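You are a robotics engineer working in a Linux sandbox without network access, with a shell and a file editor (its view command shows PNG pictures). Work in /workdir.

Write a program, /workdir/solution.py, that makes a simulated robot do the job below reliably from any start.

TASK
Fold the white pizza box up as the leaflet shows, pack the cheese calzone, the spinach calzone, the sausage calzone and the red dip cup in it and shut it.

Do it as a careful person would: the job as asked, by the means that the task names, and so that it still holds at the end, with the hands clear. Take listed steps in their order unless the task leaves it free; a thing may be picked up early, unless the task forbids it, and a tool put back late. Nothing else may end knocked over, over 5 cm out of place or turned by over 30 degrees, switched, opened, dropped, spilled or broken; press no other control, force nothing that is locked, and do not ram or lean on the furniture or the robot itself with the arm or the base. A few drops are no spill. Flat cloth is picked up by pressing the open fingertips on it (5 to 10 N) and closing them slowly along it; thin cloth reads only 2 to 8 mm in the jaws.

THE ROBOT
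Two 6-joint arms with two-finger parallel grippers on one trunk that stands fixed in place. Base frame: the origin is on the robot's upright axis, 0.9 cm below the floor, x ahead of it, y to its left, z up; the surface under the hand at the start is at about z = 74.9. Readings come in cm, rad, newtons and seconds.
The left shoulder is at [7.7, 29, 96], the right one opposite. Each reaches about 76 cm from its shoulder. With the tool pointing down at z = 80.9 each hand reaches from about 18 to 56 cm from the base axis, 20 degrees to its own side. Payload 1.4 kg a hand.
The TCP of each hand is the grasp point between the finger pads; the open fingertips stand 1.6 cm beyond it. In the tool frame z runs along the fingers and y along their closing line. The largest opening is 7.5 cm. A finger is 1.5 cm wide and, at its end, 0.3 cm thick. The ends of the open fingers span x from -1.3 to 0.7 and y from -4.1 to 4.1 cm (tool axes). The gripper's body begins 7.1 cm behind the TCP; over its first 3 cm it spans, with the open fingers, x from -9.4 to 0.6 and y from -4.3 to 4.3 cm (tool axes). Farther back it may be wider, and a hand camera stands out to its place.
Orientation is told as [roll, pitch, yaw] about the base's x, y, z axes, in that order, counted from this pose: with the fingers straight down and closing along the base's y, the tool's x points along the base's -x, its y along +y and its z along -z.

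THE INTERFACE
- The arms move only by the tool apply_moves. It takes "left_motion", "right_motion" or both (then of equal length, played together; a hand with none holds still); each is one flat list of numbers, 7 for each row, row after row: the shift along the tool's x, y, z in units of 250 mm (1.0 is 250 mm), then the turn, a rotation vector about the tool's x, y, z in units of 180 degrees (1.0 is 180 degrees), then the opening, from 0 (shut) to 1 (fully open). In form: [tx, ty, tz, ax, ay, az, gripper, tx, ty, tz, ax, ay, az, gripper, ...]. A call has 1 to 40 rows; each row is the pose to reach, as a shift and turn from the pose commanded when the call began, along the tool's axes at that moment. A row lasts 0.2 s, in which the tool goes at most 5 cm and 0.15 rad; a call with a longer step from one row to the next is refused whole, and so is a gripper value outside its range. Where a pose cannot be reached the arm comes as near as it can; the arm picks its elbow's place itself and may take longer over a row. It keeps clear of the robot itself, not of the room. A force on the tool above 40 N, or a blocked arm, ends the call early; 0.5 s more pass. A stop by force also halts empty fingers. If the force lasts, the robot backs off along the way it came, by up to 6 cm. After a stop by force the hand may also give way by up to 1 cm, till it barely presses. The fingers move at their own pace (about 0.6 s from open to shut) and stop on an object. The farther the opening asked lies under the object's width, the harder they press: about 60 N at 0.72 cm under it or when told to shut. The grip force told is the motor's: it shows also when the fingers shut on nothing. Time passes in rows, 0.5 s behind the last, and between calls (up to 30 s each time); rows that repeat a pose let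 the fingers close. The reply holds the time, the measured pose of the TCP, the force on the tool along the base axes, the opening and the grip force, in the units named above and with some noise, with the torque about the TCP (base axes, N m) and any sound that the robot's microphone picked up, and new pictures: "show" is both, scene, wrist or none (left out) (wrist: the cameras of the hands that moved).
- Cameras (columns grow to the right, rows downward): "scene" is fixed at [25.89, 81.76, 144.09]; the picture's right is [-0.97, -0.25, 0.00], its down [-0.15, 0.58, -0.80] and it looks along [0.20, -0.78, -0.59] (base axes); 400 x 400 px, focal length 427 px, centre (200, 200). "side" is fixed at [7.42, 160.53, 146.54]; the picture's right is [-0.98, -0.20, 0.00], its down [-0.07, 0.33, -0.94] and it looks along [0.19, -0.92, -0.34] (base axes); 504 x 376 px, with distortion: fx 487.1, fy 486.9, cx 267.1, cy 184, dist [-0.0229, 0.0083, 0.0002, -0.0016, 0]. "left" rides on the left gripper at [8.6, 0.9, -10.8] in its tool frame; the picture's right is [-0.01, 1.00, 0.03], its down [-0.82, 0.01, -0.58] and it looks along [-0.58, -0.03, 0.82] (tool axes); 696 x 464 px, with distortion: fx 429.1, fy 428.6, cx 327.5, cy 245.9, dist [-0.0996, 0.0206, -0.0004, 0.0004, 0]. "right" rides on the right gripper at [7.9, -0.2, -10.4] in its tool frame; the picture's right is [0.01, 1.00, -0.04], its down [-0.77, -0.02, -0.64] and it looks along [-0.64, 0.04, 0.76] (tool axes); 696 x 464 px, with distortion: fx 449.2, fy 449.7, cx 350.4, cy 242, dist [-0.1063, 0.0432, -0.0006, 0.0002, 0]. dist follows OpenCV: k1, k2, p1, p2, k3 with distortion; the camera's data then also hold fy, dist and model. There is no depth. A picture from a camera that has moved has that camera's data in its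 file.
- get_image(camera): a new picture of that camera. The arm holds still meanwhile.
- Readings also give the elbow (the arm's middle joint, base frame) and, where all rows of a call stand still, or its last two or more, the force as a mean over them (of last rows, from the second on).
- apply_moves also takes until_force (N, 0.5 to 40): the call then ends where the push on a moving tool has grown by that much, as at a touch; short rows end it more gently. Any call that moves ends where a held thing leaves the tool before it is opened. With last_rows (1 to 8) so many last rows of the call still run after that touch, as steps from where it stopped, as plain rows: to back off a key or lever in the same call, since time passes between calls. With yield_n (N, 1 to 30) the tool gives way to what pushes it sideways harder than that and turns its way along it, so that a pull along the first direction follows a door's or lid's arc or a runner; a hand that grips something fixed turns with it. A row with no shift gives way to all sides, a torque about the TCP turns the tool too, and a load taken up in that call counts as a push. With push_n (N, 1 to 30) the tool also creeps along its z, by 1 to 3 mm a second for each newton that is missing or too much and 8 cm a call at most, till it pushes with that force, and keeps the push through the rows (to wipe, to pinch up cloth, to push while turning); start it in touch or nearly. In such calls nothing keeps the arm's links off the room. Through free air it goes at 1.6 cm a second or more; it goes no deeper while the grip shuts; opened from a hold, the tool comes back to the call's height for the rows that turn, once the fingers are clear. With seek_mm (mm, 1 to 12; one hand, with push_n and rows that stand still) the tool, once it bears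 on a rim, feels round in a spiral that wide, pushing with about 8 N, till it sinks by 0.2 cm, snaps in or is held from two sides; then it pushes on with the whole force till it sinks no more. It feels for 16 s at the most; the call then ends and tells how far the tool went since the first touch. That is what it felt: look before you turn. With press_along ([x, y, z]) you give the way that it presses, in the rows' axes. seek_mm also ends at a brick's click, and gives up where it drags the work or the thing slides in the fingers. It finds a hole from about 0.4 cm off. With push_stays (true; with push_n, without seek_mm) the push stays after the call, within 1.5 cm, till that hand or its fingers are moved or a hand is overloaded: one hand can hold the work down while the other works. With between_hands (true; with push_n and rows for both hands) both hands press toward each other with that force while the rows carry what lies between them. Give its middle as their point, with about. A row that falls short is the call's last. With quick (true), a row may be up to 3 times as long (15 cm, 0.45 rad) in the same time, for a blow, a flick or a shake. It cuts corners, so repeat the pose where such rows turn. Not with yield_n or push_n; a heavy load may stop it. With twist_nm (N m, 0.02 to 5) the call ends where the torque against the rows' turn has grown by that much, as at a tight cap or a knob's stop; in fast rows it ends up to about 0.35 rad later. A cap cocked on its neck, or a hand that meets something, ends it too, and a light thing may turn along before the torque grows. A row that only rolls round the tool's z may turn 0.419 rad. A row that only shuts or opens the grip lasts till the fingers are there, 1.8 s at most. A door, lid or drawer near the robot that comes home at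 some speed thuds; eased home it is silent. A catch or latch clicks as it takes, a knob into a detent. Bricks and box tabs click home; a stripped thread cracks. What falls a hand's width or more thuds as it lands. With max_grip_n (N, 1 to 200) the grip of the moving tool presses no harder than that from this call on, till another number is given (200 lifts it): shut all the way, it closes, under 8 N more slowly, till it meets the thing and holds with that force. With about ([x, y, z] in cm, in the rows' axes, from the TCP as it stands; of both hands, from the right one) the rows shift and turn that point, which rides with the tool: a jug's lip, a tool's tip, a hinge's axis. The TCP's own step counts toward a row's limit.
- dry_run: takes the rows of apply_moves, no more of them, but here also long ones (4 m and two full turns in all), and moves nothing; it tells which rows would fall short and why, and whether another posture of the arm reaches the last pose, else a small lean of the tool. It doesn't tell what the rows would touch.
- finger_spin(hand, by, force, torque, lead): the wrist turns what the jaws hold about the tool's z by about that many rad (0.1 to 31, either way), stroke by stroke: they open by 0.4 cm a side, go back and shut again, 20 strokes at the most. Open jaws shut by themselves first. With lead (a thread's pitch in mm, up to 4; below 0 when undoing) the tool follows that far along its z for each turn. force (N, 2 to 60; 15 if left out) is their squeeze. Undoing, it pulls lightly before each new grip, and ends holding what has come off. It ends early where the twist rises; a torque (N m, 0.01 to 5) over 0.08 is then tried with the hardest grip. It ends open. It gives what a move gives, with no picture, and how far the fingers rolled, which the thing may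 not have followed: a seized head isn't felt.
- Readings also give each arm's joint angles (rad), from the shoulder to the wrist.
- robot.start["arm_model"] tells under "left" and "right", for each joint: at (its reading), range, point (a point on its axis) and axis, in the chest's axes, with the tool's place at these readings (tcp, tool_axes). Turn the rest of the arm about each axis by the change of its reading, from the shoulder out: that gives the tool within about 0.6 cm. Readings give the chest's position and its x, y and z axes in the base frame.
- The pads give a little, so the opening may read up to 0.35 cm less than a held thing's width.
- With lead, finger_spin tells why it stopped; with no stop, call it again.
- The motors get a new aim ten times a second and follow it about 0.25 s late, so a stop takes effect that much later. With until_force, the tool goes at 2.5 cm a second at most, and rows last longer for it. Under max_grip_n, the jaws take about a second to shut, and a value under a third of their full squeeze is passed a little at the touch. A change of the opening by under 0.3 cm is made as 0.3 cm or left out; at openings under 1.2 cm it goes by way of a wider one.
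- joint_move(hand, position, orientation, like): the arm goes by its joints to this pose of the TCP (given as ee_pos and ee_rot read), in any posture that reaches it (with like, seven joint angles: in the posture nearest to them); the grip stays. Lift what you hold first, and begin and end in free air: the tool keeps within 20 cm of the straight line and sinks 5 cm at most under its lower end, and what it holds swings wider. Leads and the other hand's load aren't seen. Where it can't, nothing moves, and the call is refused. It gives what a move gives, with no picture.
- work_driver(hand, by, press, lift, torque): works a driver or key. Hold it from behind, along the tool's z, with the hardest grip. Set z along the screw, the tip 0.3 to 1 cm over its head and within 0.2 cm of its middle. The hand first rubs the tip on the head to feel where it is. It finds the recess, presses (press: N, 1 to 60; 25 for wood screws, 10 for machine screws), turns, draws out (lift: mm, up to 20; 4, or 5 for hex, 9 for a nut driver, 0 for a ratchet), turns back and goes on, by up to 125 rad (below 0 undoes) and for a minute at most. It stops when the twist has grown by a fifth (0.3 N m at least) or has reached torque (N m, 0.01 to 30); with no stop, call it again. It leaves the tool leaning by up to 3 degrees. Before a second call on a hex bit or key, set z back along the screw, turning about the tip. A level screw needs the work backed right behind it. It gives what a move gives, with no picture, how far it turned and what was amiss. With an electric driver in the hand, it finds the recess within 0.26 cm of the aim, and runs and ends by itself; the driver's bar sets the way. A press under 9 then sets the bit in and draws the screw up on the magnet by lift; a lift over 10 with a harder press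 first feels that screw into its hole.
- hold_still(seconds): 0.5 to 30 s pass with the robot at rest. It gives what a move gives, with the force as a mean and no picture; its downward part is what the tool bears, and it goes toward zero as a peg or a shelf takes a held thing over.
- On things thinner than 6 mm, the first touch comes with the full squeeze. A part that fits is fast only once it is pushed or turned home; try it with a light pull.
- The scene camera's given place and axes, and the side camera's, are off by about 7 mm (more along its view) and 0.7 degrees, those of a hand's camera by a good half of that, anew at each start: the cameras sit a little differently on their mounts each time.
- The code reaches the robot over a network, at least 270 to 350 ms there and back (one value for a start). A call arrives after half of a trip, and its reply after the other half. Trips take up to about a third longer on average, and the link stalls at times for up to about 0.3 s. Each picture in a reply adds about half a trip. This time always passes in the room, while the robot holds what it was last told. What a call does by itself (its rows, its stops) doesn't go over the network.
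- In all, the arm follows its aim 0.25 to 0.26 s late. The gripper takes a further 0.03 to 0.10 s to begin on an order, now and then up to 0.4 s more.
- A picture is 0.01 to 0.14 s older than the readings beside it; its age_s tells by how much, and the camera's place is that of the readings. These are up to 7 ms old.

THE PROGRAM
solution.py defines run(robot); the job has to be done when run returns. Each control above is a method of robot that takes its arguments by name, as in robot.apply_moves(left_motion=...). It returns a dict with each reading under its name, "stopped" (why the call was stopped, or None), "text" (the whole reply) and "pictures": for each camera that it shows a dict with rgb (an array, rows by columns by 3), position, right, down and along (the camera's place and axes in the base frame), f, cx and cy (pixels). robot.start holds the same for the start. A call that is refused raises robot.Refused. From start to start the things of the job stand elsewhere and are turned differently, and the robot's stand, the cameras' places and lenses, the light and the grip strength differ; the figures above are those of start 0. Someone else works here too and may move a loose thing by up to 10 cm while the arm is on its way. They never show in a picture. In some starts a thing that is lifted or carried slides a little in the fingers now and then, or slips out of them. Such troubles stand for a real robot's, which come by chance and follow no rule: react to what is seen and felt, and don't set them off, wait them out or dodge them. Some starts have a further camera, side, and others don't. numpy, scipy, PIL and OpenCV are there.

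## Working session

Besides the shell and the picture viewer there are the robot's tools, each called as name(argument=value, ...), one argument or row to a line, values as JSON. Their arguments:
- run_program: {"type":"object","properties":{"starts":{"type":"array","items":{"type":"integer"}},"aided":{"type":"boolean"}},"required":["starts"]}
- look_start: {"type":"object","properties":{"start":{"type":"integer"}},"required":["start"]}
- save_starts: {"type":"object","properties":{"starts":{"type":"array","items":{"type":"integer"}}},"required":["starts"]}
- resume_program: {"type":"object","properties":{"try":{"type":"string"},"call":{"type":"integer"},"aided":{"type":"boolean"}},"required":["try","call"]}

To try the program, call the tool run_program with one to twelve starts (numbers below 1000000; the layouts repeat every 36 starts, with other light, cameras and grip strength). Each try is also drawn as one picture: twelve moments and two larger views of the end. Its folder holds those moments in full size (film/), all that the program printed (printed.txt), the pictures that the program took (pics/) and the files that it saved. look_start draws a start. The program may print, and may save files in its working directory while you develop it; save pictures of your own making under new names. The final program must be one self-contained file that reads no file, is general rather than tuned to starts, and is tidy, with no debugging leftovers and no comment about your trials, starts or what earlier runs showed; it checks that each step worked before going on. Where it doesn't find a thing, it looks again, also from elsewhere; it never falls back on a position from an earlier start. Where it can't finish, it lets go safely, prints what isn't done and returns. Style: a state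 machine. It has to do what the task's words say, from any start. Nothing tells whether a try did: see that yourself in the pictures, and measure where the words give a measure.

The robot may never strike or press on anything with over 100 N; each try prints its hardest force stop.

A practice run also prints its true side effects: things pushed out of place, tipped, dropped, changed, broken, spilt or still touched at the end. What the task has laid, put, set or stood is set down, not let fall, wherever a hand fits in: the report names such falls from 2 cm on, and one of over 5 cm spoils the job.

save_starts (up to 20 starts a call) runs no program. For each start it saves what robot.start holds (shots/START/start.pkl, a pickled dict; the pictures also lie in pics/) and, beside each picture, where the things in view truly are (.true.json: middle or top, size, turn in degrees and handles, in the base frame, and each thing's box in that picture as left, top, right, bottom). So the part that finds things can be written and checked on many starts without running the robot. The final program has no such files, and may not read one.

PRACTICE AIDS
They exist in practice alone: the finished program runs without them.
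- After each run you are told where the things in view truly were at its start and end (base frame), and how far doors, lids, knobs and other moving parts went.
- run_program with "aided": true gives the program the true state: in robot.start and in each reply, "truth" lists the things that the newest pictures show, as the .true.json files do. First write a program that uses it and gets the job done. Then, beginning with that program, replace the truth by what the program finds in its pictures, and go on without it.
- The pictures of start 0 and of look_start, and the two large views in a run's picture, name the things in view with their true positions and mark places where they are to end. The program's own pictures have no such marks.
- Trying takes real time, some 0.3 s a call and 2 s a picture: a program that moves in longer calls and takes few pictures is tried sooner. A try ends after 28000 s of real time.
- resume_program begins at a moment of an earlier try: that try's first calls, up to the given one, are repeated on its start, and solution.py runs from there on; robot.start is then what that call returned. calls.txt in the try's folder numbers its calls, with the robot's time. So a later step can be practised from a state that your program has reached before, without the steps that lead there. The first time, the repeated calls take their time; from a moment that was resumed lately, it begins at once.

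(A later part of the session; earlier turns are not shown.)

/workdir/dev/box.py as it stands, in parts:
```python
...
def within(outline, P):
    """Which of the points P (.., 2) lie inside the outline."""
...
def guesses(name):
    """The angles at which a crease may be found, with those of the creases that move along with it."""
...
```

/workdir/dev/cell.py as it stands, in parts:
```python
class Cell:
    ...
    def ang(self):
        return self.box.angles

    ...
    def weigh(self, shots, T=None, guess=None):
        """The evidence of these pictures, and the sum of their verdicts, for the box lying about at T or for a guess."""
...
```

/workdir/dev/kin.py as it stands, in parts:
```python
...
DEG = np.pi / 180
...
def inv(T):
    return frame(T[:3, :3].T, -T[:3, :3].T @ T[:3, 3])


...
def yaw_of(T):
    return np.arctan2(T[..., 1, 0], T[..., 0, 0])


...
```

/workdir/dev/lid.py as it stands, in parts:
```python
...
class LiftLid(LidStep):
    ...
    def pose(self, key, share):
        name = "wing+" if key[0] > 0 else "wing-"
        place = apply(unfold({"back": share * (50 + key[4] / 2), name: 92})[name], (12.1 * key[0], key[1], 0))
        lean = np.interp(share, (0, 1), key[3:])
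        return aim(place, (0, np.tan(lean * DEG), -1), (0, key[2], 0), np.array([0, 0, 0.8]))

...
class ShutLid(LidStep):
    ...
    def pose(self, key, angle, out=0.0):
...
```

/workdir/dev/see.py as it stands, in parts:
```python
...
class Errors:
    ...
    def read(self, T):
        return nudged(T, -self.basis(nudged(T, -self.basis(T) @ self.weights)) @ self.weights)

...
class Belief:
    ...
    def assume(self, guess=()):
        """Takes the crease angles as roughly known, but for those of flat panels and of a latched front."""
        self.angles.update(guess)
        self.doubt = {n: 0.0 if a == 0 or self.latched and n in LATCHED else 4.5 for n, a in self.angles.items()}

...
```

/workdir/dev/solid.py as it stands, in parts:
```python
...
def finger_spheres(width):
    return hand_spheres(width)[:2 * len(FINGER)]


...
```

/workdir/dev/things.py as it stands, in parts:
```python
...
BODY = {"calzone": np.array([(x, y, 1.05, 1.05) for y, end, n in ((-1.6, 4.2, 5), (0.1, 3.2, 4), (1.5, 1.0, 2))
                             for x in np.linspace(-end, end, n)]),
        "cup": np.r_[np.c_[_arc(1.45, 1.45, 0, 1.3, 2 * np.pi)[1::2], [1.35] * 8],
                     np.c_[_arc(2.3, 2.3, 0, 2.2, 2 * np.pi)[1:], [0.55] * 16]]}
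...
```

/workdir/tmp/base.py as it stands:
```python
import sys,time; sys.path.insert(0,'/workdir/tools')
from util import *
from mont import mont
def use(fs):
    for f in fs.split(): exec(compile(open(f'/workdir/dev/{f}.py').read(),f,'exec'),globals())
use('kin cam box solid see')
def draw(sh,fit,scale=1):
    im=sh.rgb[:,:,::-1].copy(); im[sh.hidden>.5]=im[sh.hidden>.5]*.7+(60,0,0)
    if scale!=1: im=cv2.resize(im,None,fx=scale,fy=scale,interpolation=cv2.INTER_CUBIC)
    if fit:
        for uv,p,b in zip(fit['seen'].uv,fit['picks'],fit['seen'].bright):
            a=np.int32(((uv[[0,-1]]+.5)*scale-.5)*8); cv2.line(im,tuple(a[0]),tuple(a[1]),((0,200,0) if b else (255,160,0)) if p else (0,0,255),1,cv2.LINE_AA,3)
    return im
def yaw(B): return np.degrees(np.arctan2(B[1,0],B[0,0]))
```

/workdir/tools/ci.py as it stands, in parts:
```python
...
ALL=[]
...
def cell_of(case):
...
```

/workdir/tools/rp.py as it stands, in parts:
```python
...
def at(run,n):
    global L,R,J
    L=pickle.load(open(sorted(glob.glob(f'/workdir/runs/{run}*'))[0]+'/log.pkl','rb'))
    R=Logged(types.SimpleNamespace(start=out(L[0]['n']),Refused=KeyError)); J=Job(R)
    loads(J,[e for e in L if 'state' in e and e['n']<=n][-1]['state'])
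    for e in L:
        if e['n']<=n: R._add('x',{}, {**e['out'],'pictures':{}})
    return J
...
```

```bash
cd /workdir && sed -n '1,/^class Belief/p' dev/see.py; sed -n '/^def search_box/,$p' dev/see.py
```

```text
NAMES = list(PANELS)


def _pieces():
    """Short pieces of the blank's edges: panel number, sample points and outward normal."""
    out = []
    for k, outline in [(k, PANELS[n][3]) for k, n in enumerate(NAMES)] + [(0, slot[::-1]) for slot in TAB_SLOTS]:
        for a, b in zip(outline, np.roll(outline, -1, 0)):
            length = np.linalg.norm(b - a)
            if length > 1.2:
                t = np.r_[b - a, 0] / length
                along = np.linspace(0.3, length - 0.3, 7 * int(length / 3.8 + 1)).reshape(-1, 7, 1)
                out += [(k, np.r_[a, 0] + t * s, cross(t, Z)) for s in along]
    return [np.array(v) for v in zip(*out)]


def _partner(k, point):
    """Number of the panel that joins this one at a point of its outline, or its own on a cut edge."""
    for name, (parent, *_) in PANELS.items():
        if parent and NAMES[k] in (name, parent) and abs(apply(inv(crease(name)), point)[0]) < 0.01:
            return NAMES.index(name) + NAMES.index(parent) - k
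    return k


OWNER, EDGE, OUTWARD = _pieces()
PARTNER = np.array([_partner(k, piece[3]) for k, piece in zip(OWNER, EDGE)])
CUT = PARTNER == OWNER


def panel_poses(angles):
    return np.array(list(unfold(angles).values()))


def first_hit(U, eye, rays):
    """Number of the panel that each ray meets first (or -1), and after how many of its lengths."""
    best, which = np.full(len(rays), np.inf), np.full(len(rays), -1)
    for k, T in enumerate(U):
        e, d = apply(inv(T), eye), rays @ T[:3, :3]
        t = (np.sign(e[2]) * CARD / 2 - e[2]) / (d[:, 2] + 1e-12)
        near = np.nonzero((t > 0) & (t < best))[0]
        near = near[within(PANELS[NAMES[k]][3], e + t[near, None] * d[near])]
        best[near], which[near] = t[near], k
    return which, best


class Outline:
    """The edges of the box that a camera should see from the pose C (box frame)."""

    def __init__(self, shot, C, angles):
        U, eye = panel_poses(angles), C[:3, 3]
        facing = np.sign(np.einsum("ki,ki->k", eye - U[:, :3, 3], U[:, :3, 2]))
        faces = U[:, :3, 2] * facing[:, None]
        local = EDGE + (facing[OWNER] * CARD / 2)[:, None, None] * Z
        R = U[OWNER, :3, :3]
        P = np.einsum("kij,knj->kni", R, local) + U[OWNER, None, :3, 3]
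        uv = shot.project(P, C)
        run = uv[:, -1] - uv[:, 0]
        length = np.linalg.norm(run, axis=1) + 1e-9
        normal = run[:, ::-1] * (1, -1) / length[:, None]
        outward, sight = np.einsum("kij,kj->ki", R, OUTWARD), P[:, 3] - eye
        normal *= np.sign(((shot.project(P[:, 3] + 0.1 * outward, C) - uv[:, 3]) * normal).sum(1))[:, None]
        distance = np.linalg.norm(sight, axis=1)
        # A cut edge that faces the camera shows its flutes as a brown band, this many pixels off the face's edge.
        band = ((shot.project(P[:, 3] - faces[OWNER] * CARD / 2, C) - uv[:, 3]) * normal).sum(1)
        band *= CUT & ((outward * sight).sum(1) < 0) & (np.abs(band) > 0.7) & (P[:, 3, 2] > 1)
        probes = np.clip(uv[:, ::3] + np.multiply.outer((-2.5, 2.5), normal)[:, :, None], -50, shot.size + 50)
        (own, behind), depth = (v.reshape(2, -1, 3) for v in first_hit(U, eye, shot.rays(probes, C)))
        faced = (own == OWNER[:, None]).all(1)
        alike = ((behind >= 0) & (np.einsum("kni,ki->kn", faces[behind], faces[OWNER]) > 0.8)).any(1)
        bare = (depth > (P[:, ::3] - eye) @ C[:3, 2] - 0.5).all((0, 2))
        keep = (((faced & ~alike) | (bare & (band != 0))) & (length > 5)
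                & (shot.inside(uv, 4) & (sample(shot.hidden, uv) < 0.5)).all(1))
        self.owner, self.local, self.points, self.cut = OWNER[keep], local[keep, 3], P[keep], CUT[keep]
        self.uv, self.normal, self.band, self.faced = uv[keep], normal[keep], band[keep], faced[keep]
        self.joint = (~CUT & (behind == PARTNER[:, None]).any(1))[keep]
        self.bright = ((behind < 0).all(1) & (faces[OWNER, 2] > 0.85))[keep]
        self.noise = np.hypot(0.5, np.where(self.bright, 0.05, 0.14) * shot.K[0, 0] / distance[keep])

    def responses(self, shot, reach):
        """The step in brightness and the strength of a brown band across each piece, from -reach to reach pixels."""
        s = np.arange(-reach - 18, reach + 19)
        uv = np.linspace(self.uv[:, :-1], self.uv[:, 1:], 3, endpoint=False, axis=2).reshape(-1, 18, 1, 2)
        S = (uv + self.normal[:, None, None] * s[:, None]).reshape(-1, len(s), 2)
        light, warmth, shown = (v.reshape(-1, 6, 3, len(s)).mean(2) for v in (
            sample(shot.light, S), sample(shot.warmth, S), shot.inside(S) & (sample(shot.hidden, S) < 0.5)))

        def at(v, offset):
            return np.take_along_axis(v, np.arange(18, len(s) - 18) + np.reshape(offset, (-1, 1, 1)), 2)

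        shown = at(shown, 0) == 1
        d = np.sort((at(light, -2) + at(light, -1) - at(light, 1) - at(light, 2)) * shown / 2, 1)
        falling, rising = d[:, 1:3].mean(1), -d[:, 3:5].mean(1)
        wide = np.minimum(np.abs(self.band) + 2.5, 18).astype(int)
        brown = (at(warmth, 0) - np.maximum(at(warmth, -wide), at(warmth, wide))) * shown
        # In a glare, a mere crease looks brown too.
        brown *= np.clip((228 - np.exp(at(light, 0))) / 20, 0, 1)
        return (np.where(self.bright[:, None], falling, np.maximum(falling, rising)),
                brown.reshape(len(brown), 3, 2, -1).mean(2).min(1))

    def candidates(self, shot, reach):
        """For each piece, the offsets of the edges found near it and their odds against chance."""
        found = []
        for step, brown, bright, band, faced in zip(*self.responses(shot, reach), self.bright, self.band, self.faced):
            kinds = [(step, 0, *((0.14, 400) if bright else (0.08, 80)))] * int(faced and abs(band) < 1.5)
            kinds += [(brown, band, np.clip(0.06 * abs(band), 0.05, 0.2), 3000)] * int(band != 0)
            offsets, odds = [], []
            for d, off, full, best in kinds:
                k = 1 + np.nonzero((d[1:-1] > np.maximum(d[:-2], full / 4 if off else 0.02)) & (d[1:-1] >= d[2:]))[0]
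                offsets.append(k - reach - off + 0.5 * (d[k - 1] - d[k + 1]) / (d[k - 1] - 2 * d[k] + d[k + 1]))
                odds.append(best * np.minimum(d[k] / full, 1) ** 2)
            found.append((np.concatenate(offsets), np.concatenate(odds)))
        return found


def match(J, noise, candidates, mean, P, beam=40):
    """Picks at most one candidate for each piece so that all agree. Gives estimate, covariance, evidence, picks."""
    x, P, score, picks = mean[None], P[None], np.zeros(1), np.zeros((1, len(J)), bool)
    for k in sorted(range(len(J)), key=lambda k: (-candidates[k][1].max(initial=0), k * 0.618 % 1)):
        offset, odds = candidates[k]
        gain = P @ J[k]
        var = gain @ J[k] + noise[k] ** 2
        miss = offset - (x @ J[k])[:, None]
        gains = np.log(odds) - (miss ** 2 / var[:, None] + np.log(2 * np.pi * var)[:, None]) / 2
        table = score[:, None] + np.c_[gains, np.where((gains.max(1, initial=0) > 0) & (var < 2 * noise[k] ** 2), -99, 0)]
        h, c = np.unravel_index(np.argsort(-table, None)[:beam], table.shape)
        used = c < len(offset)
        K = gain[h] * (used / var[h])[:, None]
        x = x[h] + K * np.c_[miss, np.zeros(len(x))][h, c, None]
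        P, score, picks = P[h] - K[:, :, None] * gain[h, None], table[h, c], picks[h]
        picks[:, k] = used
    return x[0], P[0], score[0], picks[0]


def nudged(T, twist):
    return frame(rot(twist[3:6]) @ T[:3, :3], T[:3, 3] + twist[:3])


def fit_box(shot, B, carrier, angles, doubt, S):
    """Fits the box to a picture: a small move of the camera's carrier (covariance S) and changes of the angles."""
    mount, free = inv(carrier) @ shot.T, [n for n in NAMES if doubt[n] > 0]
    prior = np.diag(np.r_[np.zeros(6), [doubt[n] ** 2 for n in free]])
    prior[:6, :6] = S
    small = np.r_[[1e-2] * 3, [1e-4] * 3, [1e-2] * len(free)]

    def state(x):
        return inv(B) @ nudged(carrier, x) @ mount, {**angles, **{n: angles[n] + d for n, d in zip(free, x[6:])}}

    x, P = np.zeros(len(prior)), prior
    for _ in range(3):
        seen = Outline(shot, *state(x))
        if len(seen.uv) < 2:
            return None

        def offsets(x):
            C, a = state(x)
            T = panel_poses(a)[seen.owner]
            return (shot.project(np.einsum("kij,kj->ki", T[:, :3, :3], seen.local) + T[:, :3, 3], C) * seen.normal).sum(1)

        J = (np.array([offsets(x + d) for d in np.diag(small)]) - offsets(x)).T / small
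        reach = int(np.clip(3 * np.sqrt(np.einsum("ki,ij,kj->k", J, P + 0.1 * prior, J).max()) + 5, 8, 130))
        candidates = seen.candidates(shot, reach)
        step, P, evidence, picks = match(J, seen.noise, candidates, -x, prior)
        x = x + step
        if np.abs(J @ step).max() < 2:
            break
    due = np.where(np.abs(seen.band) > 1.5, 4.0, np.where(seen.bright | (np.abs(seen.band) > 1), 2.0, 0.7))
    each = [(np.log(odds / (2.5 * noise)) - ((offsets - at) / noise) ** 2 / 2).max(initial=-least)
            for (offsets, odds), at, noise, least in zip(candidates, J @ step, seen.noise, due)]
    support = dict(zip(NAMES, np.bincount(seen.owner, each * seen.cut, len(NAMES))))
    # A crease between two faces in sight shows at any angle, so it is no evidence for one.
    evidence -= due @ ~picks + seen.joint @ np.array(each)
    return dict(move=x[:6], cov=P[:6, :6], angles=state(x)[1], doubt=dict(zip(free, np.sqrt(np.diag(P)[6:]))),
                evidence=evidence, share=(due @ picks + 4) / (due.sum() + 4), support=support, seen=seen, picks=picks)


class Errors:
    """How a true pose differs from the one read: linear in weights that the filter learns."""

    WAVES = np.random.default_rng(1).normal(size=(12, 12)) * np.r_[[1 / 22] * 3, [0.6] * 9]

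    def __init__(self, chain=None):
        self.chain = chain
        self.weights = np.zeros(21 + 12 * len(self.WAVES) if chain else 6)

    def basis(self, T):
        if not self.chain:
            return np.diag([0.8] * 3 + [0.011] * 3)
        J, R, none = self.chain.jacobian(self.chain.ik(T)[0]), T[:3, :3], np.zeros((3, 3))
        phase = self.WAVES @ np.r_[T[:3, 3], R.ravel()]
        waves = np.r_[np.cos(phase), np.sin(phase)] / np.sqrt(len(phase))
        return np.hstack([np.r_[0 * J[:3], J[3:]] * 0.04, J * 0.008, np.r_[R, none] * 0.3, np.r_[np.eye(3), none] * 0.4,
                          np.r_[none, R] * 0.01, np.kron(waves, np.diag([0.25] * 3 + [0.007] * 3))])

    def true(self, T):
        return nudged(T, self.basis(T) @ self.weights)

    def read(self, T):
        return nudged(T, -self.basis(nudged(T, -self.basis(T) @ self.weights)) @ self.weights)

    def roughly_read(self, T, q):
        """As read, for many poses with their joint angles, by the largest terms alone."""
        turn = 0.04 * self.weights[:6] @ self.chain.joints(q)[1]
        out = shift(*-0.4 * self.weights[15:18]) @ T
        out[..., :3, :3] = Rot.from_rotvec(-turn.reshape(-1, 3)).as_matrix().reshape(*turn.shape, 3) @ T[..., :3, :3]
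        return out


class Belief:
def search_box(shot, B, angles, span, turn):
    """The box's most likely poses within span (cm) and turn (degrees) of B, by its edges in a distant picture."""
    cm = shot.K[0, 0] / np.linalg.norm(shot.T[:3, 3] - B[:3, 3])
    white = cv2.GaussianBlur(shot.light - shot.warmth, (0, 0), 0.15 * cm)
    gx, gy = (cv2.Sobel(white, cv2.CV_32F, *d) * (shot.hidden < 0.5) for d in ((1, 0), (0, 1)))
    size, way = np.minimum(1.25 * np.hypot(gx, gy) * float(np.hypot(1, 0.15 * cm)), 1), np.arctan2(-gy, -gx)
    maps = [size * (np.cos(way - k * np.pi / 8) > 0.94) for k in range(16)]
    maps = np.array([cv2.GaussianBlur(cv2.dilate(m, np.ones((int(1.2 * cm) + 1,) * 2)), (0, 0), 0.4 * cm) for m in maps])
    maps = np.concatenate([maps - maps.mean(0) / 2, np.maximum(maps, np.roll(maps, 8, 0)) - maps.mean(0)])
    maps[:, [0, -1]] = maps[:, :, [0, -1]] = 0
    grid = np.arange(-span, span + 0.1, 1.25)
    moves = np.array([(x, y, 0) for x in grid for y in grid])
    bare = copy.copy(shot)
    bare.hidden, bare.inside = 0 * shot.hidden, lambda uv, margin: True
    found = []
    for a in np.arange(-turn, turn + 0.1, 3):
        T = B @ frame(rz(a * DEG))
        seen = Outline(bare, inv(T) @ shot.T, angles)
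        uv = shot.project(apply(T, seen.points[:, ::3]) + moves[:, None, None])
        run = (uv[:, :, 2] - uv[:, :, 0]) @ (1, 1j)
        normal = run * (seen.normal @ (1, 1j)) / ((seen.uv[:, -1] - seen.uv[:, 0]) @ (1, 1j))
        u, v = np.moveaxis(np.clip(np.rint(uv[:, :, 1]), 0, shot.size - 1).astype(int), -1, 0)
        score = maps[np.rint(np.angle(normal) * 8 / np.pi).astype(int) % 16 + 16 * ~seen.bright, v, u] @ seen.faced
        found.append((score.max(), shift(*moves[score.argmax()]) @ T))
    peaks = [f for k, f in enumerate(found) if f[0] == max(g[0] for g in found[max(k - 2, 0):k + 3])]
    return [T for _, T in sorted(peaks, key=lambda f: -f[0])[:4]]


def find_tip(shot, grey, place):
    """Pixel of a dark fingertip that is expected at this place of the tool frame, or None."""
    near, ahead = shot.pixels(apply(inv(shot.mount), [place, place + (0.4, 0, 0.6)]))
    d = unit(ahead - near)
    n = np.array([-d[1], d[0]])
    a, b = np.meshgrid(np.arange(-60, 40, 0.5), np.arange(-45, 45, 0.5), indexing="ij")
    g = sample(grey, near + a[..., None] * d + b[..., None] * n)
    dark, bright = np.percentile(g[:10], 12), np.percentile(g[-60:], 30)
    if bright < dark + 50:
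        return None
    mask = cv2.morphologyEx((g < (dark + bright) / 2).astype(np.uint8), cv2.MORPH_OPEN, np.ones((5, 5), np.uint8))
    labels = cv2.connectedComponents(mask)[1]
    if not labels[0].any():
        return None
    mask = labels == np.bincount(labels[0][labels[0] > 0]).argmax()
    top = np.nonzero(mask.any(1))[0].max()
    if not 8 < top < 190 or mask[top - 8].sum() > 34:
        return None
    return near + (a[top, 0] + 0.25) * d + b[top - 4][mask[top - 4]].mean() * n


def tool_offset(shots):
    """Where the open fingers stand against where the camera's data put them, from several pictures, or None."""
    shot, grey = shots[0], np.max([s.grey for s in shots], 0)
    tips = np.array([(0.7, 3.85, 1.35), (0.7, -3.85, 1.35)])
    found = [find_tip(shot, grey, p) for p in tips]
    if found[0] is None or found[1] is None:
        return None
    fit = least_squares(lambda x: (shot.pixels(apply(inv(shot.mount), tips + x)) - found).ravel(), np.zeros(3))
    return shift(*fit.x) if np.abs(fit.fun).max() < 3.5 else None
```

```bash
cd /workdir && cat > tools/sh.py <<'E'
GLOB='09[0238]'
exec(open('/workdir/tools/ci.py').read())
for case in ALL:
    if 'lid' not in case['names'] or case['step']=='LiftLid': continue
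    c,S=cell_of(case); c.box.assume()
    if case['step']!='ShutLid': continue
    G=[{}]+guesses('lid'); E=[c.weigh(S,guess=g) for g in G]; k=2+int(np.argmax([e[0] for e in E[2:]]))
    print(case['id'],'true %.0f/%.0f'%(case['tru']['back'],case['tru']['lid']),'bel %.0f/%.0f'%(c.ang['back'],c.ang['lid']),E[0].round(),'SHUT',E[1].round(),tuple(G[k].values()),E[k].round(),flush=True)
E
export OMP_NUM_THREADS=1; timeout 570 python3 tools/sh.py
```

```text
90.360:642 true 88/94 bel 90/74 [157.   2.] SHUT [234.   2.] (88, 77) [210.   2.]
90.373:656 true 88/91 bel 90/74 [143.   2.] SHUT [162.   2.] (88, 88) [168.   2.]
90.373:683 true 88/93 bel 90/74 [151.   2.] SHUT [197.   2.] (88, 88) [189.   2.]
90.373:715 true 88/91 bel 90/74 [120.   2.] SHUT [147.   2.] (88, 88) [147.   2.]
90.373:742 true 88/92 bel 90/74 [129.   2.] SHUT [190.   2.] (88, 88) [190.   2.]
90.377:730 true 88/93 bel 90/74 [157.   2.] SHUT [198.   2.] (88, 88) [205.   2.]
90.377:758 true 88/91 bel 90/74 [146.   2.] SHUT [164.   2.] (88, 88) [163.   2.]
90.377:784 true 88/94 bel 90/74 [134.   2.] SHUT [198.   2.] (88, 88) [179.   2.]
90.377:808 true 88/91 bel 90/74 [131.   2.] SHUT [162.   2.] (88, 88) [177.   2.]
90.377:835 true 88/94 bel 90/74 [175.   2.] SHUT [205.   2.] (88, 77) [167.   2.]
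90.378:566 true 88/93 bel 90/74 [187.   2.] SHUT [205.   2.] (88, 88) [219.   2.]
90.380:667 true 88/94 bel 90/74 [163.   2.] SHUT [224.   2.] (88, 88) [218.   2.]
90.382:743 true 88/92 bel 90/74 [154.   2.] SHUT [186.   2.] (88, 88) [184.   2.]
90.382:774 true 88/94 bel 90/74 [125.   2.] SHUT [198.   2.] (88, 88) [196.   2.]
90.383:658 true 50/44 bel 38/18 [57. -2.] SHUT [139.   0.] (52, 11) [152.   0.]
90.384:616 true 88/94 bel 90/74 [182.   2.] SHUT [223.   2.] (88, 88) [193.   2.]
90.385:590 true 17/78 bel 38/18 [134.   0.] SHUT [90.  2.] (52, 33) [226.   2.]
90.385:638 true 29/125 bel 38/18 [90.  0.] SHUT [63.  2.] (52, 44) [99.  0.]
90.385:653 true 18/79 bel 41/53 [221.   2.] SHUT [124.   2.] (52, 44) [212.   2.]
90.385:698 true 19/80 bel 38/18 [118.   2.] SHUT [138.   2.] (28, 22) [177.   0.]
90.386:587 true 88/94 bel 90/74 [159.   2.] SHUT [198.   2.] (88, 88) [168.   2.]
92.361:565 true 88/94 bel 90/74 [206.   2.] SHUT [255.   2.] (88, 88) [253.   2.]
92.376:608 true 88/94 bel 90/74 [224.   2.] SHUT [261.   2.] (88, 88) [258.   2.]
92.381:722 true 88/94 bel 90/74 [222.   2.] SHUT [234.   2.] (88, 77) [245.   2.]
92.387:663 true 88/91 bel 90/74 [185.   2.] SHUT [213.   2.] (88, 88) [218.   2.]
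92.387:691 true 87/89 bel 90/74 [175.   2.] SHUT [227.   2.] (88, 88) [226.   2.]
92.387:718 true 87/89 bel 90/74 [183.   2.] SHUT [229.   2.] (88, 77) [226.   2.]
92.389:620 true 88/92 bel 85/93 [243.   2.] SHUT [245.   2.] (88, 88) [246.   2.]
92.389:649 true 88/92 bel 90/74 [232.   2.] SHUT [314.   2.] (88, 88) [240.   2.]
92.391:703 true 88/94 bel 90/74 [190.   2.] SHUT [256.   2.] (88, 88) [269.   2.]
92.392:793 true 88/94 bel 90/74 [241.   2.] SHUT [284.   2.] (88, 88) [279.   2.]
92.394:716 true 89/92 bel 86/94 [202.   2.] SHUT [204.   2.] (88, 88) [212.   2.]
92.395:619 true 88/89 bel 90/74 [213.   2.] SHUT [250.   2.] (88, 88) [251.   2.]
92.395:650 true 87/89 bel 90/74 [208.   2.] SHUT [250.   2.] (88, 88) [256.   2.]
92.395:679 true 88/90 bel 90/74 [210.   2.] SHUT [253.   2.] (88, 88) [267.   2.]
93.398:635 true 88/94 bel 90/74 [172.   2.] SHUT [252.   2.] (88, 88) [249.   2.]
93.399:640 true 88/94 bel 90/74 [249.   2.] SHUT [314.   2.] (88, 88) [316.   2.]
93.399:676 true 88/92 bel 90/74 [224.   2.] SHUT [281.   2.] (88, 88) [278.   2.]
93.400:656 true 88/91 bel 90/74 [194.   2.] SHUT [234.   2.] (88, 88) [245.   2.]
93.400:693 true 88/91 bel 90/74 [195.   2.] SHUT [243.   2.] (88, 88) [246.   2.]
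93.401:668 true 88/94 bel 90/74 [188.   2.] SHUT [293.   2.] (88, 88) [289.   2.]
93.403:583 true 88/94 bel 90/74 [198.   2.] SHUT [243.   2.] (88, 88) [242.   2.]
93.405:638 true 83/61 bel 90/74 [57.  0.] SHUT [83.  0.] (76, 66) [160.   2.]
93.405:679 true 84/66 bel 90/74 [178.   2.] SHUT [81.  0.] (88, 55) [182.   2.]
93.405:714 true 84/68 bel 90/74 [179.   2.] SHUT [30.  0.] (88, 66) [191.   2.]
93.405:729 true 84/68 bel 84/68 [112.   2.] SHUT [141.   2.] (88, 44) [165.   2.]
93.405:772 true 84/68 bel 90/74 [157.   2.] SHUT [105.   2.] (88, 66) [158.   2.]
93.405:803 true 84/68 bel 90/74 [187.   2.] SHUT [120.   2.] (88, 66) [187.   2.]
93.406:643 true 88/94 bel 90/74 [200.   2.] SHUT [260.   2.] (88, 88) [259.   2.]
93.407:641 true 88/91 bel 90/74 [189.   2.] SHUT [221.   2.] (88, 88) [220.   2.]
93.407:669 true 88/91 bel 90/74 [194.   2.] SHUT [227.   2.] (88, 88) [227.   2.]
93.408:708 true 83/61 bel 90/74 [83.  2.] SHUT [99.  2.] (88, 44) [125.   2.]
93.408:750 true 84/66 bel 90/74 [84.  2.] SHUT [97.  2.] (88, 55) [149.   2.]
93.408:779 true 84/67 bel 90/74 [134.   2.] SHUT [61.  0.] (88, 66) [136.   2.]
93.408:809 true 84/67 bel 90/74 [110.   0.] SHUT [67.  0.] (76, 66) [157.   2.]
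93.408:838 true 84/67 bel 90/74 [125.   0.] SHUT [61.  0.] (88, 55) [175.   2.]
93.415:762 true 4/-4 bel 90/74 [123.   2.] SHUT [111.   2.] (0, 0) [359.   2.]
93.415:865 true 90/92 bel 90/74 [227.   2.] SHUT [231.   2.] (88, 77) [229.   2.]
93.424:666 true 83/61 bel 90/74 [91.  0.] SHUT [97.  2.] (88, 55) [148.   2.]
93.424:708 true 84/66 bel 90/74 [147.   2.] SHUT [89.  2.] (76, 55) [150.   2.]
93.424:739 true 84/66 bel 90/74 [186.   2.] SHUT [110.   0.] (76, 66) [181.   2.]
93.424:768 true 84/66 bel 90/74 [173.   2.] SHUT [88.  0.] (88, 66) [174.   2.]
93.424:798 true 84/66 bel 90/74 [138.   2.] SHUT [94.  0.] (76, 66) [173.   2.]
93.429:667 true 89/93 bel 88/93 [209.   2.] SHUT [232.   2.] (88, 88) [231.   2.]
98.424:660 true 88/92 bel 90/74 [207.   2.] SHUT [298.   2.] (88, 88) [286.   2.]
98.432:660 true 88/94 bel 90/74 [190.   2.] SHUT [206.   2.] (88, 11) [211.   2.]
98.432:691 true 88/93 bel 90/74 [196.   2.] SHUT [250.   2.] (88, 88) [253.   2.]
98.433:602 true 90/92 bel 90/74 [187.   2.] SHUT [237.   2.] (88, 88) [237.   2.]
98.434:697 true 88/94 bel 90/74 [208.   2.] SHUT [232.   2.] (88, 88) [225.   2.]
98.435:639 true 90/92 bel 90/74 [216.   2.] SHUT [240.   2.] (88, 88) [242.   2.]
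98.436:680 true 90/92 bel 90/74 [232.   2.] SHUT [235.   2.] (88, 88) [236.   2.]
98.437:644 true 90/92 bel 90/74 [221.   2.] SHUT [245.   2.] (88, 77) [242.   2.]
98.438:619 true 13/35 bel 48/22 [150.   0.] SHUT [117.   2.] (28, 22) [273.   2.]
98.438:677 true 25/72 bel 48/44 [220.   2.] SHUT [80.  0.] (52, 44) [215.   2.]
98.438:706 true 25/72 bel 90/74 [-24.  -2.] SHUT [-43.  -2.] (76, 66) [-13.  -2.]
98.438:762 true 25/72 bel 90/74 [41.  0.] SHUT [26.  0.] (76, 22) [93.  2.]
98.439:605 true 90/92 bel 90/74 [190.   2.] SHUT [258.   2.] (88, 88) [258.   2.]
98.440:656 true 90/92 bel 90/74 [215.   2.] SHUT [248.   2.] (88, 88) [251.   2.]
98.441:620 true 90/92 bel 90/74 [210.   2.] SHUT [269.   2.] (88, 77) [275.   2.]
98.442:605 true 90/92 bel 90/74 [280.   2.] SHUT [273.   2.] (88, 88) [274.   2.]
```

```bash
cd /workdir && cat tools/rp.py tools/ed.py; ./ln 098_start437 'Carry|FAULT|RECOVER|READY|Rake' 230; grep -h "left the tool" runs/0[789]*/notes.txt | wc -l; for f in $(grep -l "left the tool" runs/0[789]*/notes.txt); do echo $f $(grep -o "^\[[0-9]*\] FAULT [A-Z]* .* row [0-9]*" $f | tr '\n' ' '); done
```

```text
"""replay helpers: J=at(RUN,n) gives the job with the state saved at or before n; shots(n) pictures of call n"""
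import pickle,glob,sys,types
for m in 'head kin cam box solid see things arm cell plan folds lid pack job dev'.split(): exec(open(f'/workdir/dev/{m}.py').read())
def out(n):
    o=dict(L[n-L[0]['n']]['out']) if L[1]['n']==L[0]['n']+1 else dict(next(e for e in L if e['n']==n)['out'])
    o['pictures']={c:{**p,'rgb':cv2.imdecode(p['png'],1)[:,:,::-1].copy()} for c,p in o['pictures'].items()}; return o
def at(run,n):
    global L,R,J
    L=pickle.load(open(sorted(glob.glob(f'/workdir/runs/{run}*'))[0]+'/log.pkl','rb'))
    R=Logged(types.SimpleNamespace(start=out(L[0]['n']),Refused=KeyError)); J=Job(R)
    loads(J,[e for e in L if 'state' in e and e['n']<=n][-1]['state'])
    for e in L:
        if e['n']<=n: R._add('x',{}, {**e['out'],'pictures':{}})
    return J
def shots(n): J.cell.take(out(n)); return J.cell.fresh
def draw(shot,fit):
    im=shot.rgb[:,:,::-1].copy()
    for uv,p in zip(fit['seen'].uv,fit['picks']):
        for q in uv[::2]: cv2.circle(im,tuple(int(round(v)) for v in q),1,(0,200,0) if p else (0,0,255),-1)
    return im
def sub(f,a,b):
    f='/workdir/dev/'+f+'.py'; s=open(f).read(); assert s.count(a)==1,(f,a,s.count(a)); open(f,'w').write(s.replace(a,b))
def cut(f,a,b,new):
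    f='/workdir/dev/'+f+'.py'; s=open(f).read(); assert s.count(a)==1,(f,a,s.count(a)); i=s.index(a); j=s.index(b,i) if b else len(s); open(f,'w').write(s[:i]+new+s[j:])
== 098_start437
[93] 75 Carry cup [ 42. -27.] r(340,0,0,0,0,1) v0.97 to [-11.1  60.8]146 w5.31 d[ 0.  -0.   0.2] seen [-10.8  60.4] 0.2 true [-12.   60.    1.1] 0
[482] 468 Carry cup [ 48. -42.] r(260,0,-15,0,0,35) v0.81 to [5.4 6.5]-30 w5.38 d[0.  0.1 0.2] seen [5.8 6.7] 0.3 true [5.8 7.  1.5] 0
[497] 482 Carry calzone [52. 43.] l(180,0,-10,0,0,3) v0.79 to [ 5.4 -2.6]-90 w4.9 d[-0.2 -0.   0.1] seen [ -8.9 -26.1] 0.3 true [ 4.7 -6.8  1.2] 0
[497] FAULT PACK left arm: stopped in row 17 (left hand): the held thing left the tool; the commanded pose is now the measured 
[509] RECOVER [42.1 16.4 75.1] 179 ([42.8, 16.0, 75.0], 179.0) inland 23.4 ca[ 37. -45.] ca[24. 44.] ca[38. 23.] cu[36.  9.]
[527] 509 Carry calzone [ 37. -45.] r(180,-7,-40,0,0,3) v0.35 to [-5.4  3.8]90 w4.79 d[-0.1  0.   0.2] seen [-5.8  4. ] 0.3 true [-5.4  4.4  1.2] 0
[545] 527 Carry calzone [24. 44.] l(180,7,30,0,0,14) v-0.29 to [ 0. 25.]60 w4.72 d[-0.1 -0.   0.1] seen [-0.1 25. ] 0.2 true [ 0.3 25.2  1.2] 0
[545] FAULT PACK a calzone is out of reach
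[556] RECOVER [42.1 16.4 75.2] 179 ([42.8, 16.0, 75.0], 179.0) inland 23.4 ca[48. 12.] ca[42. -9.] ca[38. 23.] cu[36.  9.]
[573] 556 Carry calzone [42. -9.] l(0,7,-30,0,0,1) v-0.60 to [-3. -5.]180 w4.84 d[-0.  -0.  -0.2] seen [-2.6 -4.2] 0.3 true [-2.8 -4.3  1.2] 0
[576] READY [42.1 16.5 75.2] 179 ([42.8, 16.0, 75.0], 179.0) inland 23.5 ca[48. 12.] ca[45. 21.] ca[38. 23.] cu[36.  9.]
41
runs/075_start11/notes.txt [578] FAULT PACK left arm: stopped in row 8
runs/075_start9/notes.txt [499] FAULT PACK right arm: stopped in row 6
runs/082_start5/notes.txt [578] FAULT PACK left arm: stopped in row 4 [609] FAULT PACK left arm: stopped in row 7 [629] FAULT PACK left arm: stopped in row 8
runs/082_start9/notes.txt [188] FAULT EARS left arm: stopped in row 10 [623] FAULT PACK right arm: stopped in row 12
runs/085_start1/notes.txt [459] FAULT PACK left arm: stopped in row 7
runs/085_start13/notes.txt [499] FAULT PACK left arm: stopped in row 4 [520] FAULT PACK left arm: stopped in row 2
runs/085_start31/notes.txt [335] FAULT FRONT right arm: stopped in row 5 [362] FAULT FRONT right arm: stopped in row 1
runs/085_start32/notes.txt [396] FAULT FRONT right arm: stopped in row 1
runs/085_start5/notes.txt [394] FAULT FRONT right arm: stopped in row 1
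runs/085_start6/notes.txt [70] FAULT SIDES left arm: stopped in row 2 [581] FAULT PACK right arm: stopped in row 7
runs/085_start9/notes.txt [30] FAULT SIDES right arm: stopped in row 9 [107] FAULT SIDES left arm: stopped in row 9 [573] FAULT PACK left arm: stopped in row 5
runs/088_start10/notes.txt [754] FAULT PACK left arm: stopped in row 4 [774] FAULT PACK left arm: stopped in row 2 [794] FAULT PACK left arm: stopped in row 4
runs/088_start16/notes.txt [581] FAULT PACK left arm: stopped in row 1 [602] FAULT PACK left arm: stopped in row 10 [688] FAULT PACK right arm: stopped in row 5
runs/088_start27/notes.txt [553] FAULT PACK right arm: stopped in row 4
runs/088_start5/notes.txt [612] FAULT PACK right arm: stopped in row 28 [638] FAULT PACK left arm: stopped in row 4 [671] FAULT PACK left arm: stopped in row 4
runs/088_start8/notes.txt [95] FAULT SIDES left arm: stopped in row 5
runs/089_start362/notes.txt [32] FAULT SIDES right arm: stopped in row 9 [563] FAULT PACK right arm: stopped in row 17
runs/089_start372/notes.txt [474] FAULT PACK right arm: stopped in row 5
runs/089_start379/notes.txt [520] FAULT PACK right arm: stopped in row 5
runs/090_start386/notes.txt [441] FAULT PACK left arm: stopped in row 4
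runs/092_start381/notes.txt [512] FAULT PACK left arm: stopped in row 5
runs/092_start394/notes.txt [527] FAULT PACK left arm: stopped in row 9 [548] FAULT PACK left arm: stopped in row 8 [569] FAULT PACK left arm: stopped in row 8 [702] FAULT SHUT right arm: stopped in row 5
runs/093_start407/notes.txt [490] FAULT PACK left arm: stopped in row 17
runs/093_start429/notes.txt [319] FAULT FLAPS right arm: stopped in row 18 [504] FAULT PACK left arm: stopped in row 9 [653] FAULT SHUT left arm: stopped in row 2
runs/098_start434/notes.txt [512] FAULT PACK left arm: stopped in row 6
runs/098_start437/notes.txt [497] FAULT PACK left arm: stopped in row 17
```

```bash
cd /workdir && grep -h -B1 "FAULT PACK.*left the tool" runs/08[289]*/notes.txt runs/085*/notes.txt runs/09*/notes.txt | grep Carry | sed -E 's/ w[0-9.]+ d\[[^]]*\]//; s/seen \[[^]]*\] [0-9.]+//' | cut -c1-150; cat > tmp/t1.py <<'E'
exec(open('/workdir/tools/rp.py').read())
J=at('098_start437',509); c=J.cell
for f in c.food: print(f.kind, f.within(c.B).round(1), round(yaw_of(inv(c.B)@f.pose(0))/DEG), f.stuck, f.doubt)
print(finger_spheres(7.5).round(1)[::2])
print(BODY['calzone'].round(1))
E
python3 tmp/t1.py
```

```text
[578] 569 Carry calzone [24. 43.] l(180,-24,25,0,-1.5,15) v-0.06 to [ 0. 25.]90  true [ 20.4 -28.1   0.9] 0
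[609] 601 Carry calzone [23. 45.] l(180,0,10,-5,-1.5,2) v0.16 to [ 0. 21.]60  true [ 21.1 -27.9   0.9] 1
[629] 621 Carry calzone [23. 44.] l(180,0,15,-5,0,2) v-0.10 to [ 0. 21.]60  true [ 22.1 -27.5   0.9] 0
[623] 609 Carry calzone [ 48. -48.] r(180,0,-5,0,0,3) v0.68 to [ 0. 21.]90  true [-6.7 34.3  5.6] 0
[754] 745 Carry calzone [56. 35.] l(180,0,0,-5,0,1) v0.75 to [ 5.1 -3.1]-90  true [-13.3 -21.1   0.9] 0
[774] 766 Carry calzone [57. 36.] l(180,0,0,-5,0,1) v0.75 to [ 5.1 -3.1]-90  true [-14.5 -21.2   0.9] 0
[794] 786 Carry calzone [58. 36.] l(180,7,10,-5,0,1) v0.63 to [ 5.1 -3.1]-90  true [-15.5 -21.5   0.9] 0
[581] 570 Carry calzone [43. 61.] l(0,0,-10,0,0,4) v0.86 to [3.1 5.5]180  true [  3.8 -38.7   0.9] 0
[602] 593 Carry calzone [43. 60.] l(0,0,-10,0,1.2,4) v0.74 to [3.1 5.5]180  true [ -1.  -33.2   0.9] 0
[688] 679 Carry calzone [ 50. -26.] r(180,0,-5,0,0,15) v0.68 to [ 0. 25.]90  true [-5.8 46.9  0.9] 0
[553] 544 Carry calzone [ 55. -38.] r(0,0,0,5,0,5) v0.75 to [-5.1  3.3]90  true [  7.4 -23.5   0.9] 0
[612] 600 Carry calzone [ 38. -45.] r(180,0,-30,0,1.2,2) v0.52 to [ 5.1 -3.1]90  true [-7.4 15.1  1.2] 0
[638] 625 Carry calzone [24. 43.] l(180,14,25,-5,0,3) v0.04 to [ 5.1 -3.1]-90  true [  3.7 -19.9   0.9] 0
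[671] 661 Carry calzone [24. 44.] l(180,7,25,-5,0,3) v0.05 to [ 5.1 -3.1]-90  true [  3.9 -19.3   0.9] 0
[563] 551 Carry calzone [ 68. -35.] r(180,14,-45,0,0,2) v0.54 to [ 5.1 -3.1]90  true [-34.3  54.9   1.1] 0
[474] 460 Carry calzone [ 33. -48.] r(0,-14,-35,0,0,2) v0.59 to [-5.1  3.3]-90  true [ 6.4 63.8  0.9] 0
[520] 510 Carry calzone [ 65. -43.] r(0,-14,-45,0,0,7) v0.21 to [ 0. 21.]-150  true [-21.2  59.9   0.9] 0
[459] 448 Carry calzone [28. 39.] l(0,7,0,0,0,4) v0.82 to [3.1 5.5]180  true [ 14.1 -23.2   0.8] 0
[499] 488 Carry calzone [57. 43.] l(0,-7,-30,0,0,2) v0.71 to [ 5.1 -3.1]90  true [-12.3 -30.4   0.9] 0
[520] 511 Carry calzone [57. 43.] l(0,-7,-30,0,0,2) v0.71 to [ 5.1 -3.1]90  true [-12.8 -30.3   0.9] 0
[581] 572 Carry calzone [ 47. -51.] r(0,-14,-40,0,0,6) v0.57 to [-5.1  3.3]-90  true [-4.3 66.2  0.8] 0
[573] 561 Carry calzone [42. 51.] l(180,0,-5,0,0,0) v0.77 to [-3.1 -5. ]0  true [ -1.  -28.4   0.9] 0
[441] 433 Carry calzone [53. 42.] l(180,0,-10,0,0,3) v0.81 to [ 5.1 -3.1]-90  true [ -8.1 -27.    0.8] 0
[512] 501 Carry calzone [45. 40.] l(0,0,-5,0,0,4) v0.81 to [3.1 5.5]180  true [ -0.4 -24.5   0.9] 0
[527] 517 Carry calzone [44. -6.] l(180,-7,-30,0,0,3) v0.69 to [ 5.1 -3.1]-90  true [-0.  20.2  1.2] 0
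[548] 539 Carry calzone [44. -5.] l(180,-7,-30,0,0,3) v0.69 to [ 5.1 -3.1]-90  true [ 0.1 19.8  1.2] 0
[569] 560 Carry calzone [44. -5.] l(180,-7,-25,0,0,3) v0.69 to [ 5.1 -3.1]-90  true [ 0.2 19.4  1.2] 0
[490] 477 Carry calzone [29. 58.] l(0,0,0,0,0,4) v0.90 to [2.7 5.7]180  true [ -2.7 -29.5   0.8] 0
[504] 487 Carry calzone [57. 51.] l(180,-7,-35,0,0,3) v0.63 to [ 5.4 -2.6]-90  true [-28.6 -13.9   0.8] 0
[512] 502 Carry calzone [62. 39.] l(0,0,-30,0,0,2) v0.64 to [ 5.4 -2.6]90  true [-17.1 -24.4   0.9] 0
[497] 482 Carry calzone [52. 43.] l(180,0,-10,0,0,3) v0.79 to [ 5.4 -2.6]-90  true [ 4.7 -6.8  1.2] 0
calzone [ 3.2 61.8] -53 False 0.33507384135966894
calzone [ 18.3 -27.1] -10 False 0.335067127226134
calzone [ 4.4 -6.7] -1 True 0.7112375723328167
cup [5.9 7.1] -179 False 0.6679693068239356
[[ 0.5  3.9  1.3  0.2]
 [ 0.   3.9  1.3  0.2]
 [ 0.5  3.9  0.8  0.2]
 [-0.1  3.9  0.8  0.2]
 [-0.6  3.9  0.8  0.2]
 [ 0.1  4.   0.1  0.2]
 [-0.7  4.   0.1  0.2]
 [ 0.4  4.1 -0.8  0.3]
 [-0.8  4.1 -0.8  0.3]
 [-1.9  4.1 -0.8  0.3]
 [-0.5  4.2 -1.9  0.4]
 [-2.1  4.2 -1.9  0.4]
 [ 0.   4.4 -3.2  0.6]
 [-2.1  4.4 -3.2  0.6]
 [-4.2  4.4 -3.2  0.6]
 [-1.8  4.6 -4.6  0.8]
 [-5.   4.6 -4.6  0.8]
 [-0.4  4.8 -6.   1.1]
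 [-4.4  4.8 -6.   1.1]
 [-8.3  4.8 -6.   1.1]
 [ 0.3 -3.9  1.3  0.2]
 [-0.2 -3.9  1.3  0.2]
 [ 0.2 -3.9  0.8  0.2]
 [-0.3 -3.9  0.8  0.2]
 [ 0.5 -4.   0.1  0.2]
 [-0.3 -4.   0.1  0.2]
 [-1.1 -4.   0.1  0.2]
 [-0.2 -4.1 -0.8  0.3]
 [-1.3 -4.1 -0.8  0.3]
 [ 0.2 -4.2 -1.9  0.4]
 [-1.3 -4.2 -1.9  0.4]
 [-2.8 -4.2 -1.9  0.4]
 [-1.  -4.4 -3.2  0.6]
 [-3.2 -4.4 -3.2  0.6]
 [-0.2 -4.6 -4.6  0.8]
 [-3.4 -4.6 -4.6  0.8]
 [-6.6 -4.6 -4.6  0.8]
 [-2.4 -4.8 -6.   1.1]
 [-6.3 -4.8 -6.   1.1]]
[[-4.2 -1.6  1.   1. ]
 [-2.1 -1.6  1.   1. ]
 [ 0.  -1.6  1.   1. ]
 [ 2.1 -1.6  1.   1. ]
 [ 4.2 -1.6  1.   1. ]
 [-3.2  0.1  1.   1. ]
 [-1.1  0.1  1.   1. ]
 [ 1.1  0.1  1.   1. ]
 [ 3.2  0.1  1.   1. ]
 [-1.   1.5  1.   1. ]
 [ 1.   1.5  1.   1. ]]
```

```bash
cd /workdir && grep -n "stuck" dev/*.py tools/mock.py | cut -c1-200; diff -rq dev old/dev_098; cat blob; cat dev/blob.py | cut -c1-80
```

```text
dev/dev.py:136:    for f, v in zip(c.food, F): f.toll = 0.12; f.alarms = 0; f.stuck = False; f.__dict__.update(v)
dev/folds.py:68:        angle, extra, bias, stuck = start, 0.0, np.zeros(3), 0
dev/folds.py:80:            stuck = (stuck + 1) * (extra == 9 and grid[k] < angle + 2)
dev/folds.py:84:            if angle >= end - 5 or stuck == 3:
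dev/job.py:234:            stray.food.stuck = True
dev/pack.py:29:    if food.stuck:
dev/things.py:107:        self.stuck = False
#!/usr/bin/env python3
"""./blob RUN N [RUN N ...]: states saved at or before call N"""
import sys,glob,base64,pickle
B={}
for r,n in zip(sys.argv[1::2],sys.argv[2::2]):
    d=glob.glob(f'/workdir/runs/{r}*')[0]; e=[e for e in pickle.load(open(d+'/log.pkl','rb')) if 'state' in e and e['n']<=int(n)][-1]
    B[float(e['out']['clock'])]=base64.b64encode(e['state']).decode(); print(d,e['n'],e['out']['clock'])
open('/workdir/dev/blob.py','w').write(f"BLOB = {B!r}\n")
BLOB = {1794.3: 'eJzs3Ak8VN/j+H8iSUkh0UJS0mKJxNxz7lxrSAlFaVGSNVHSIimEKGUtJBWhhUo
```

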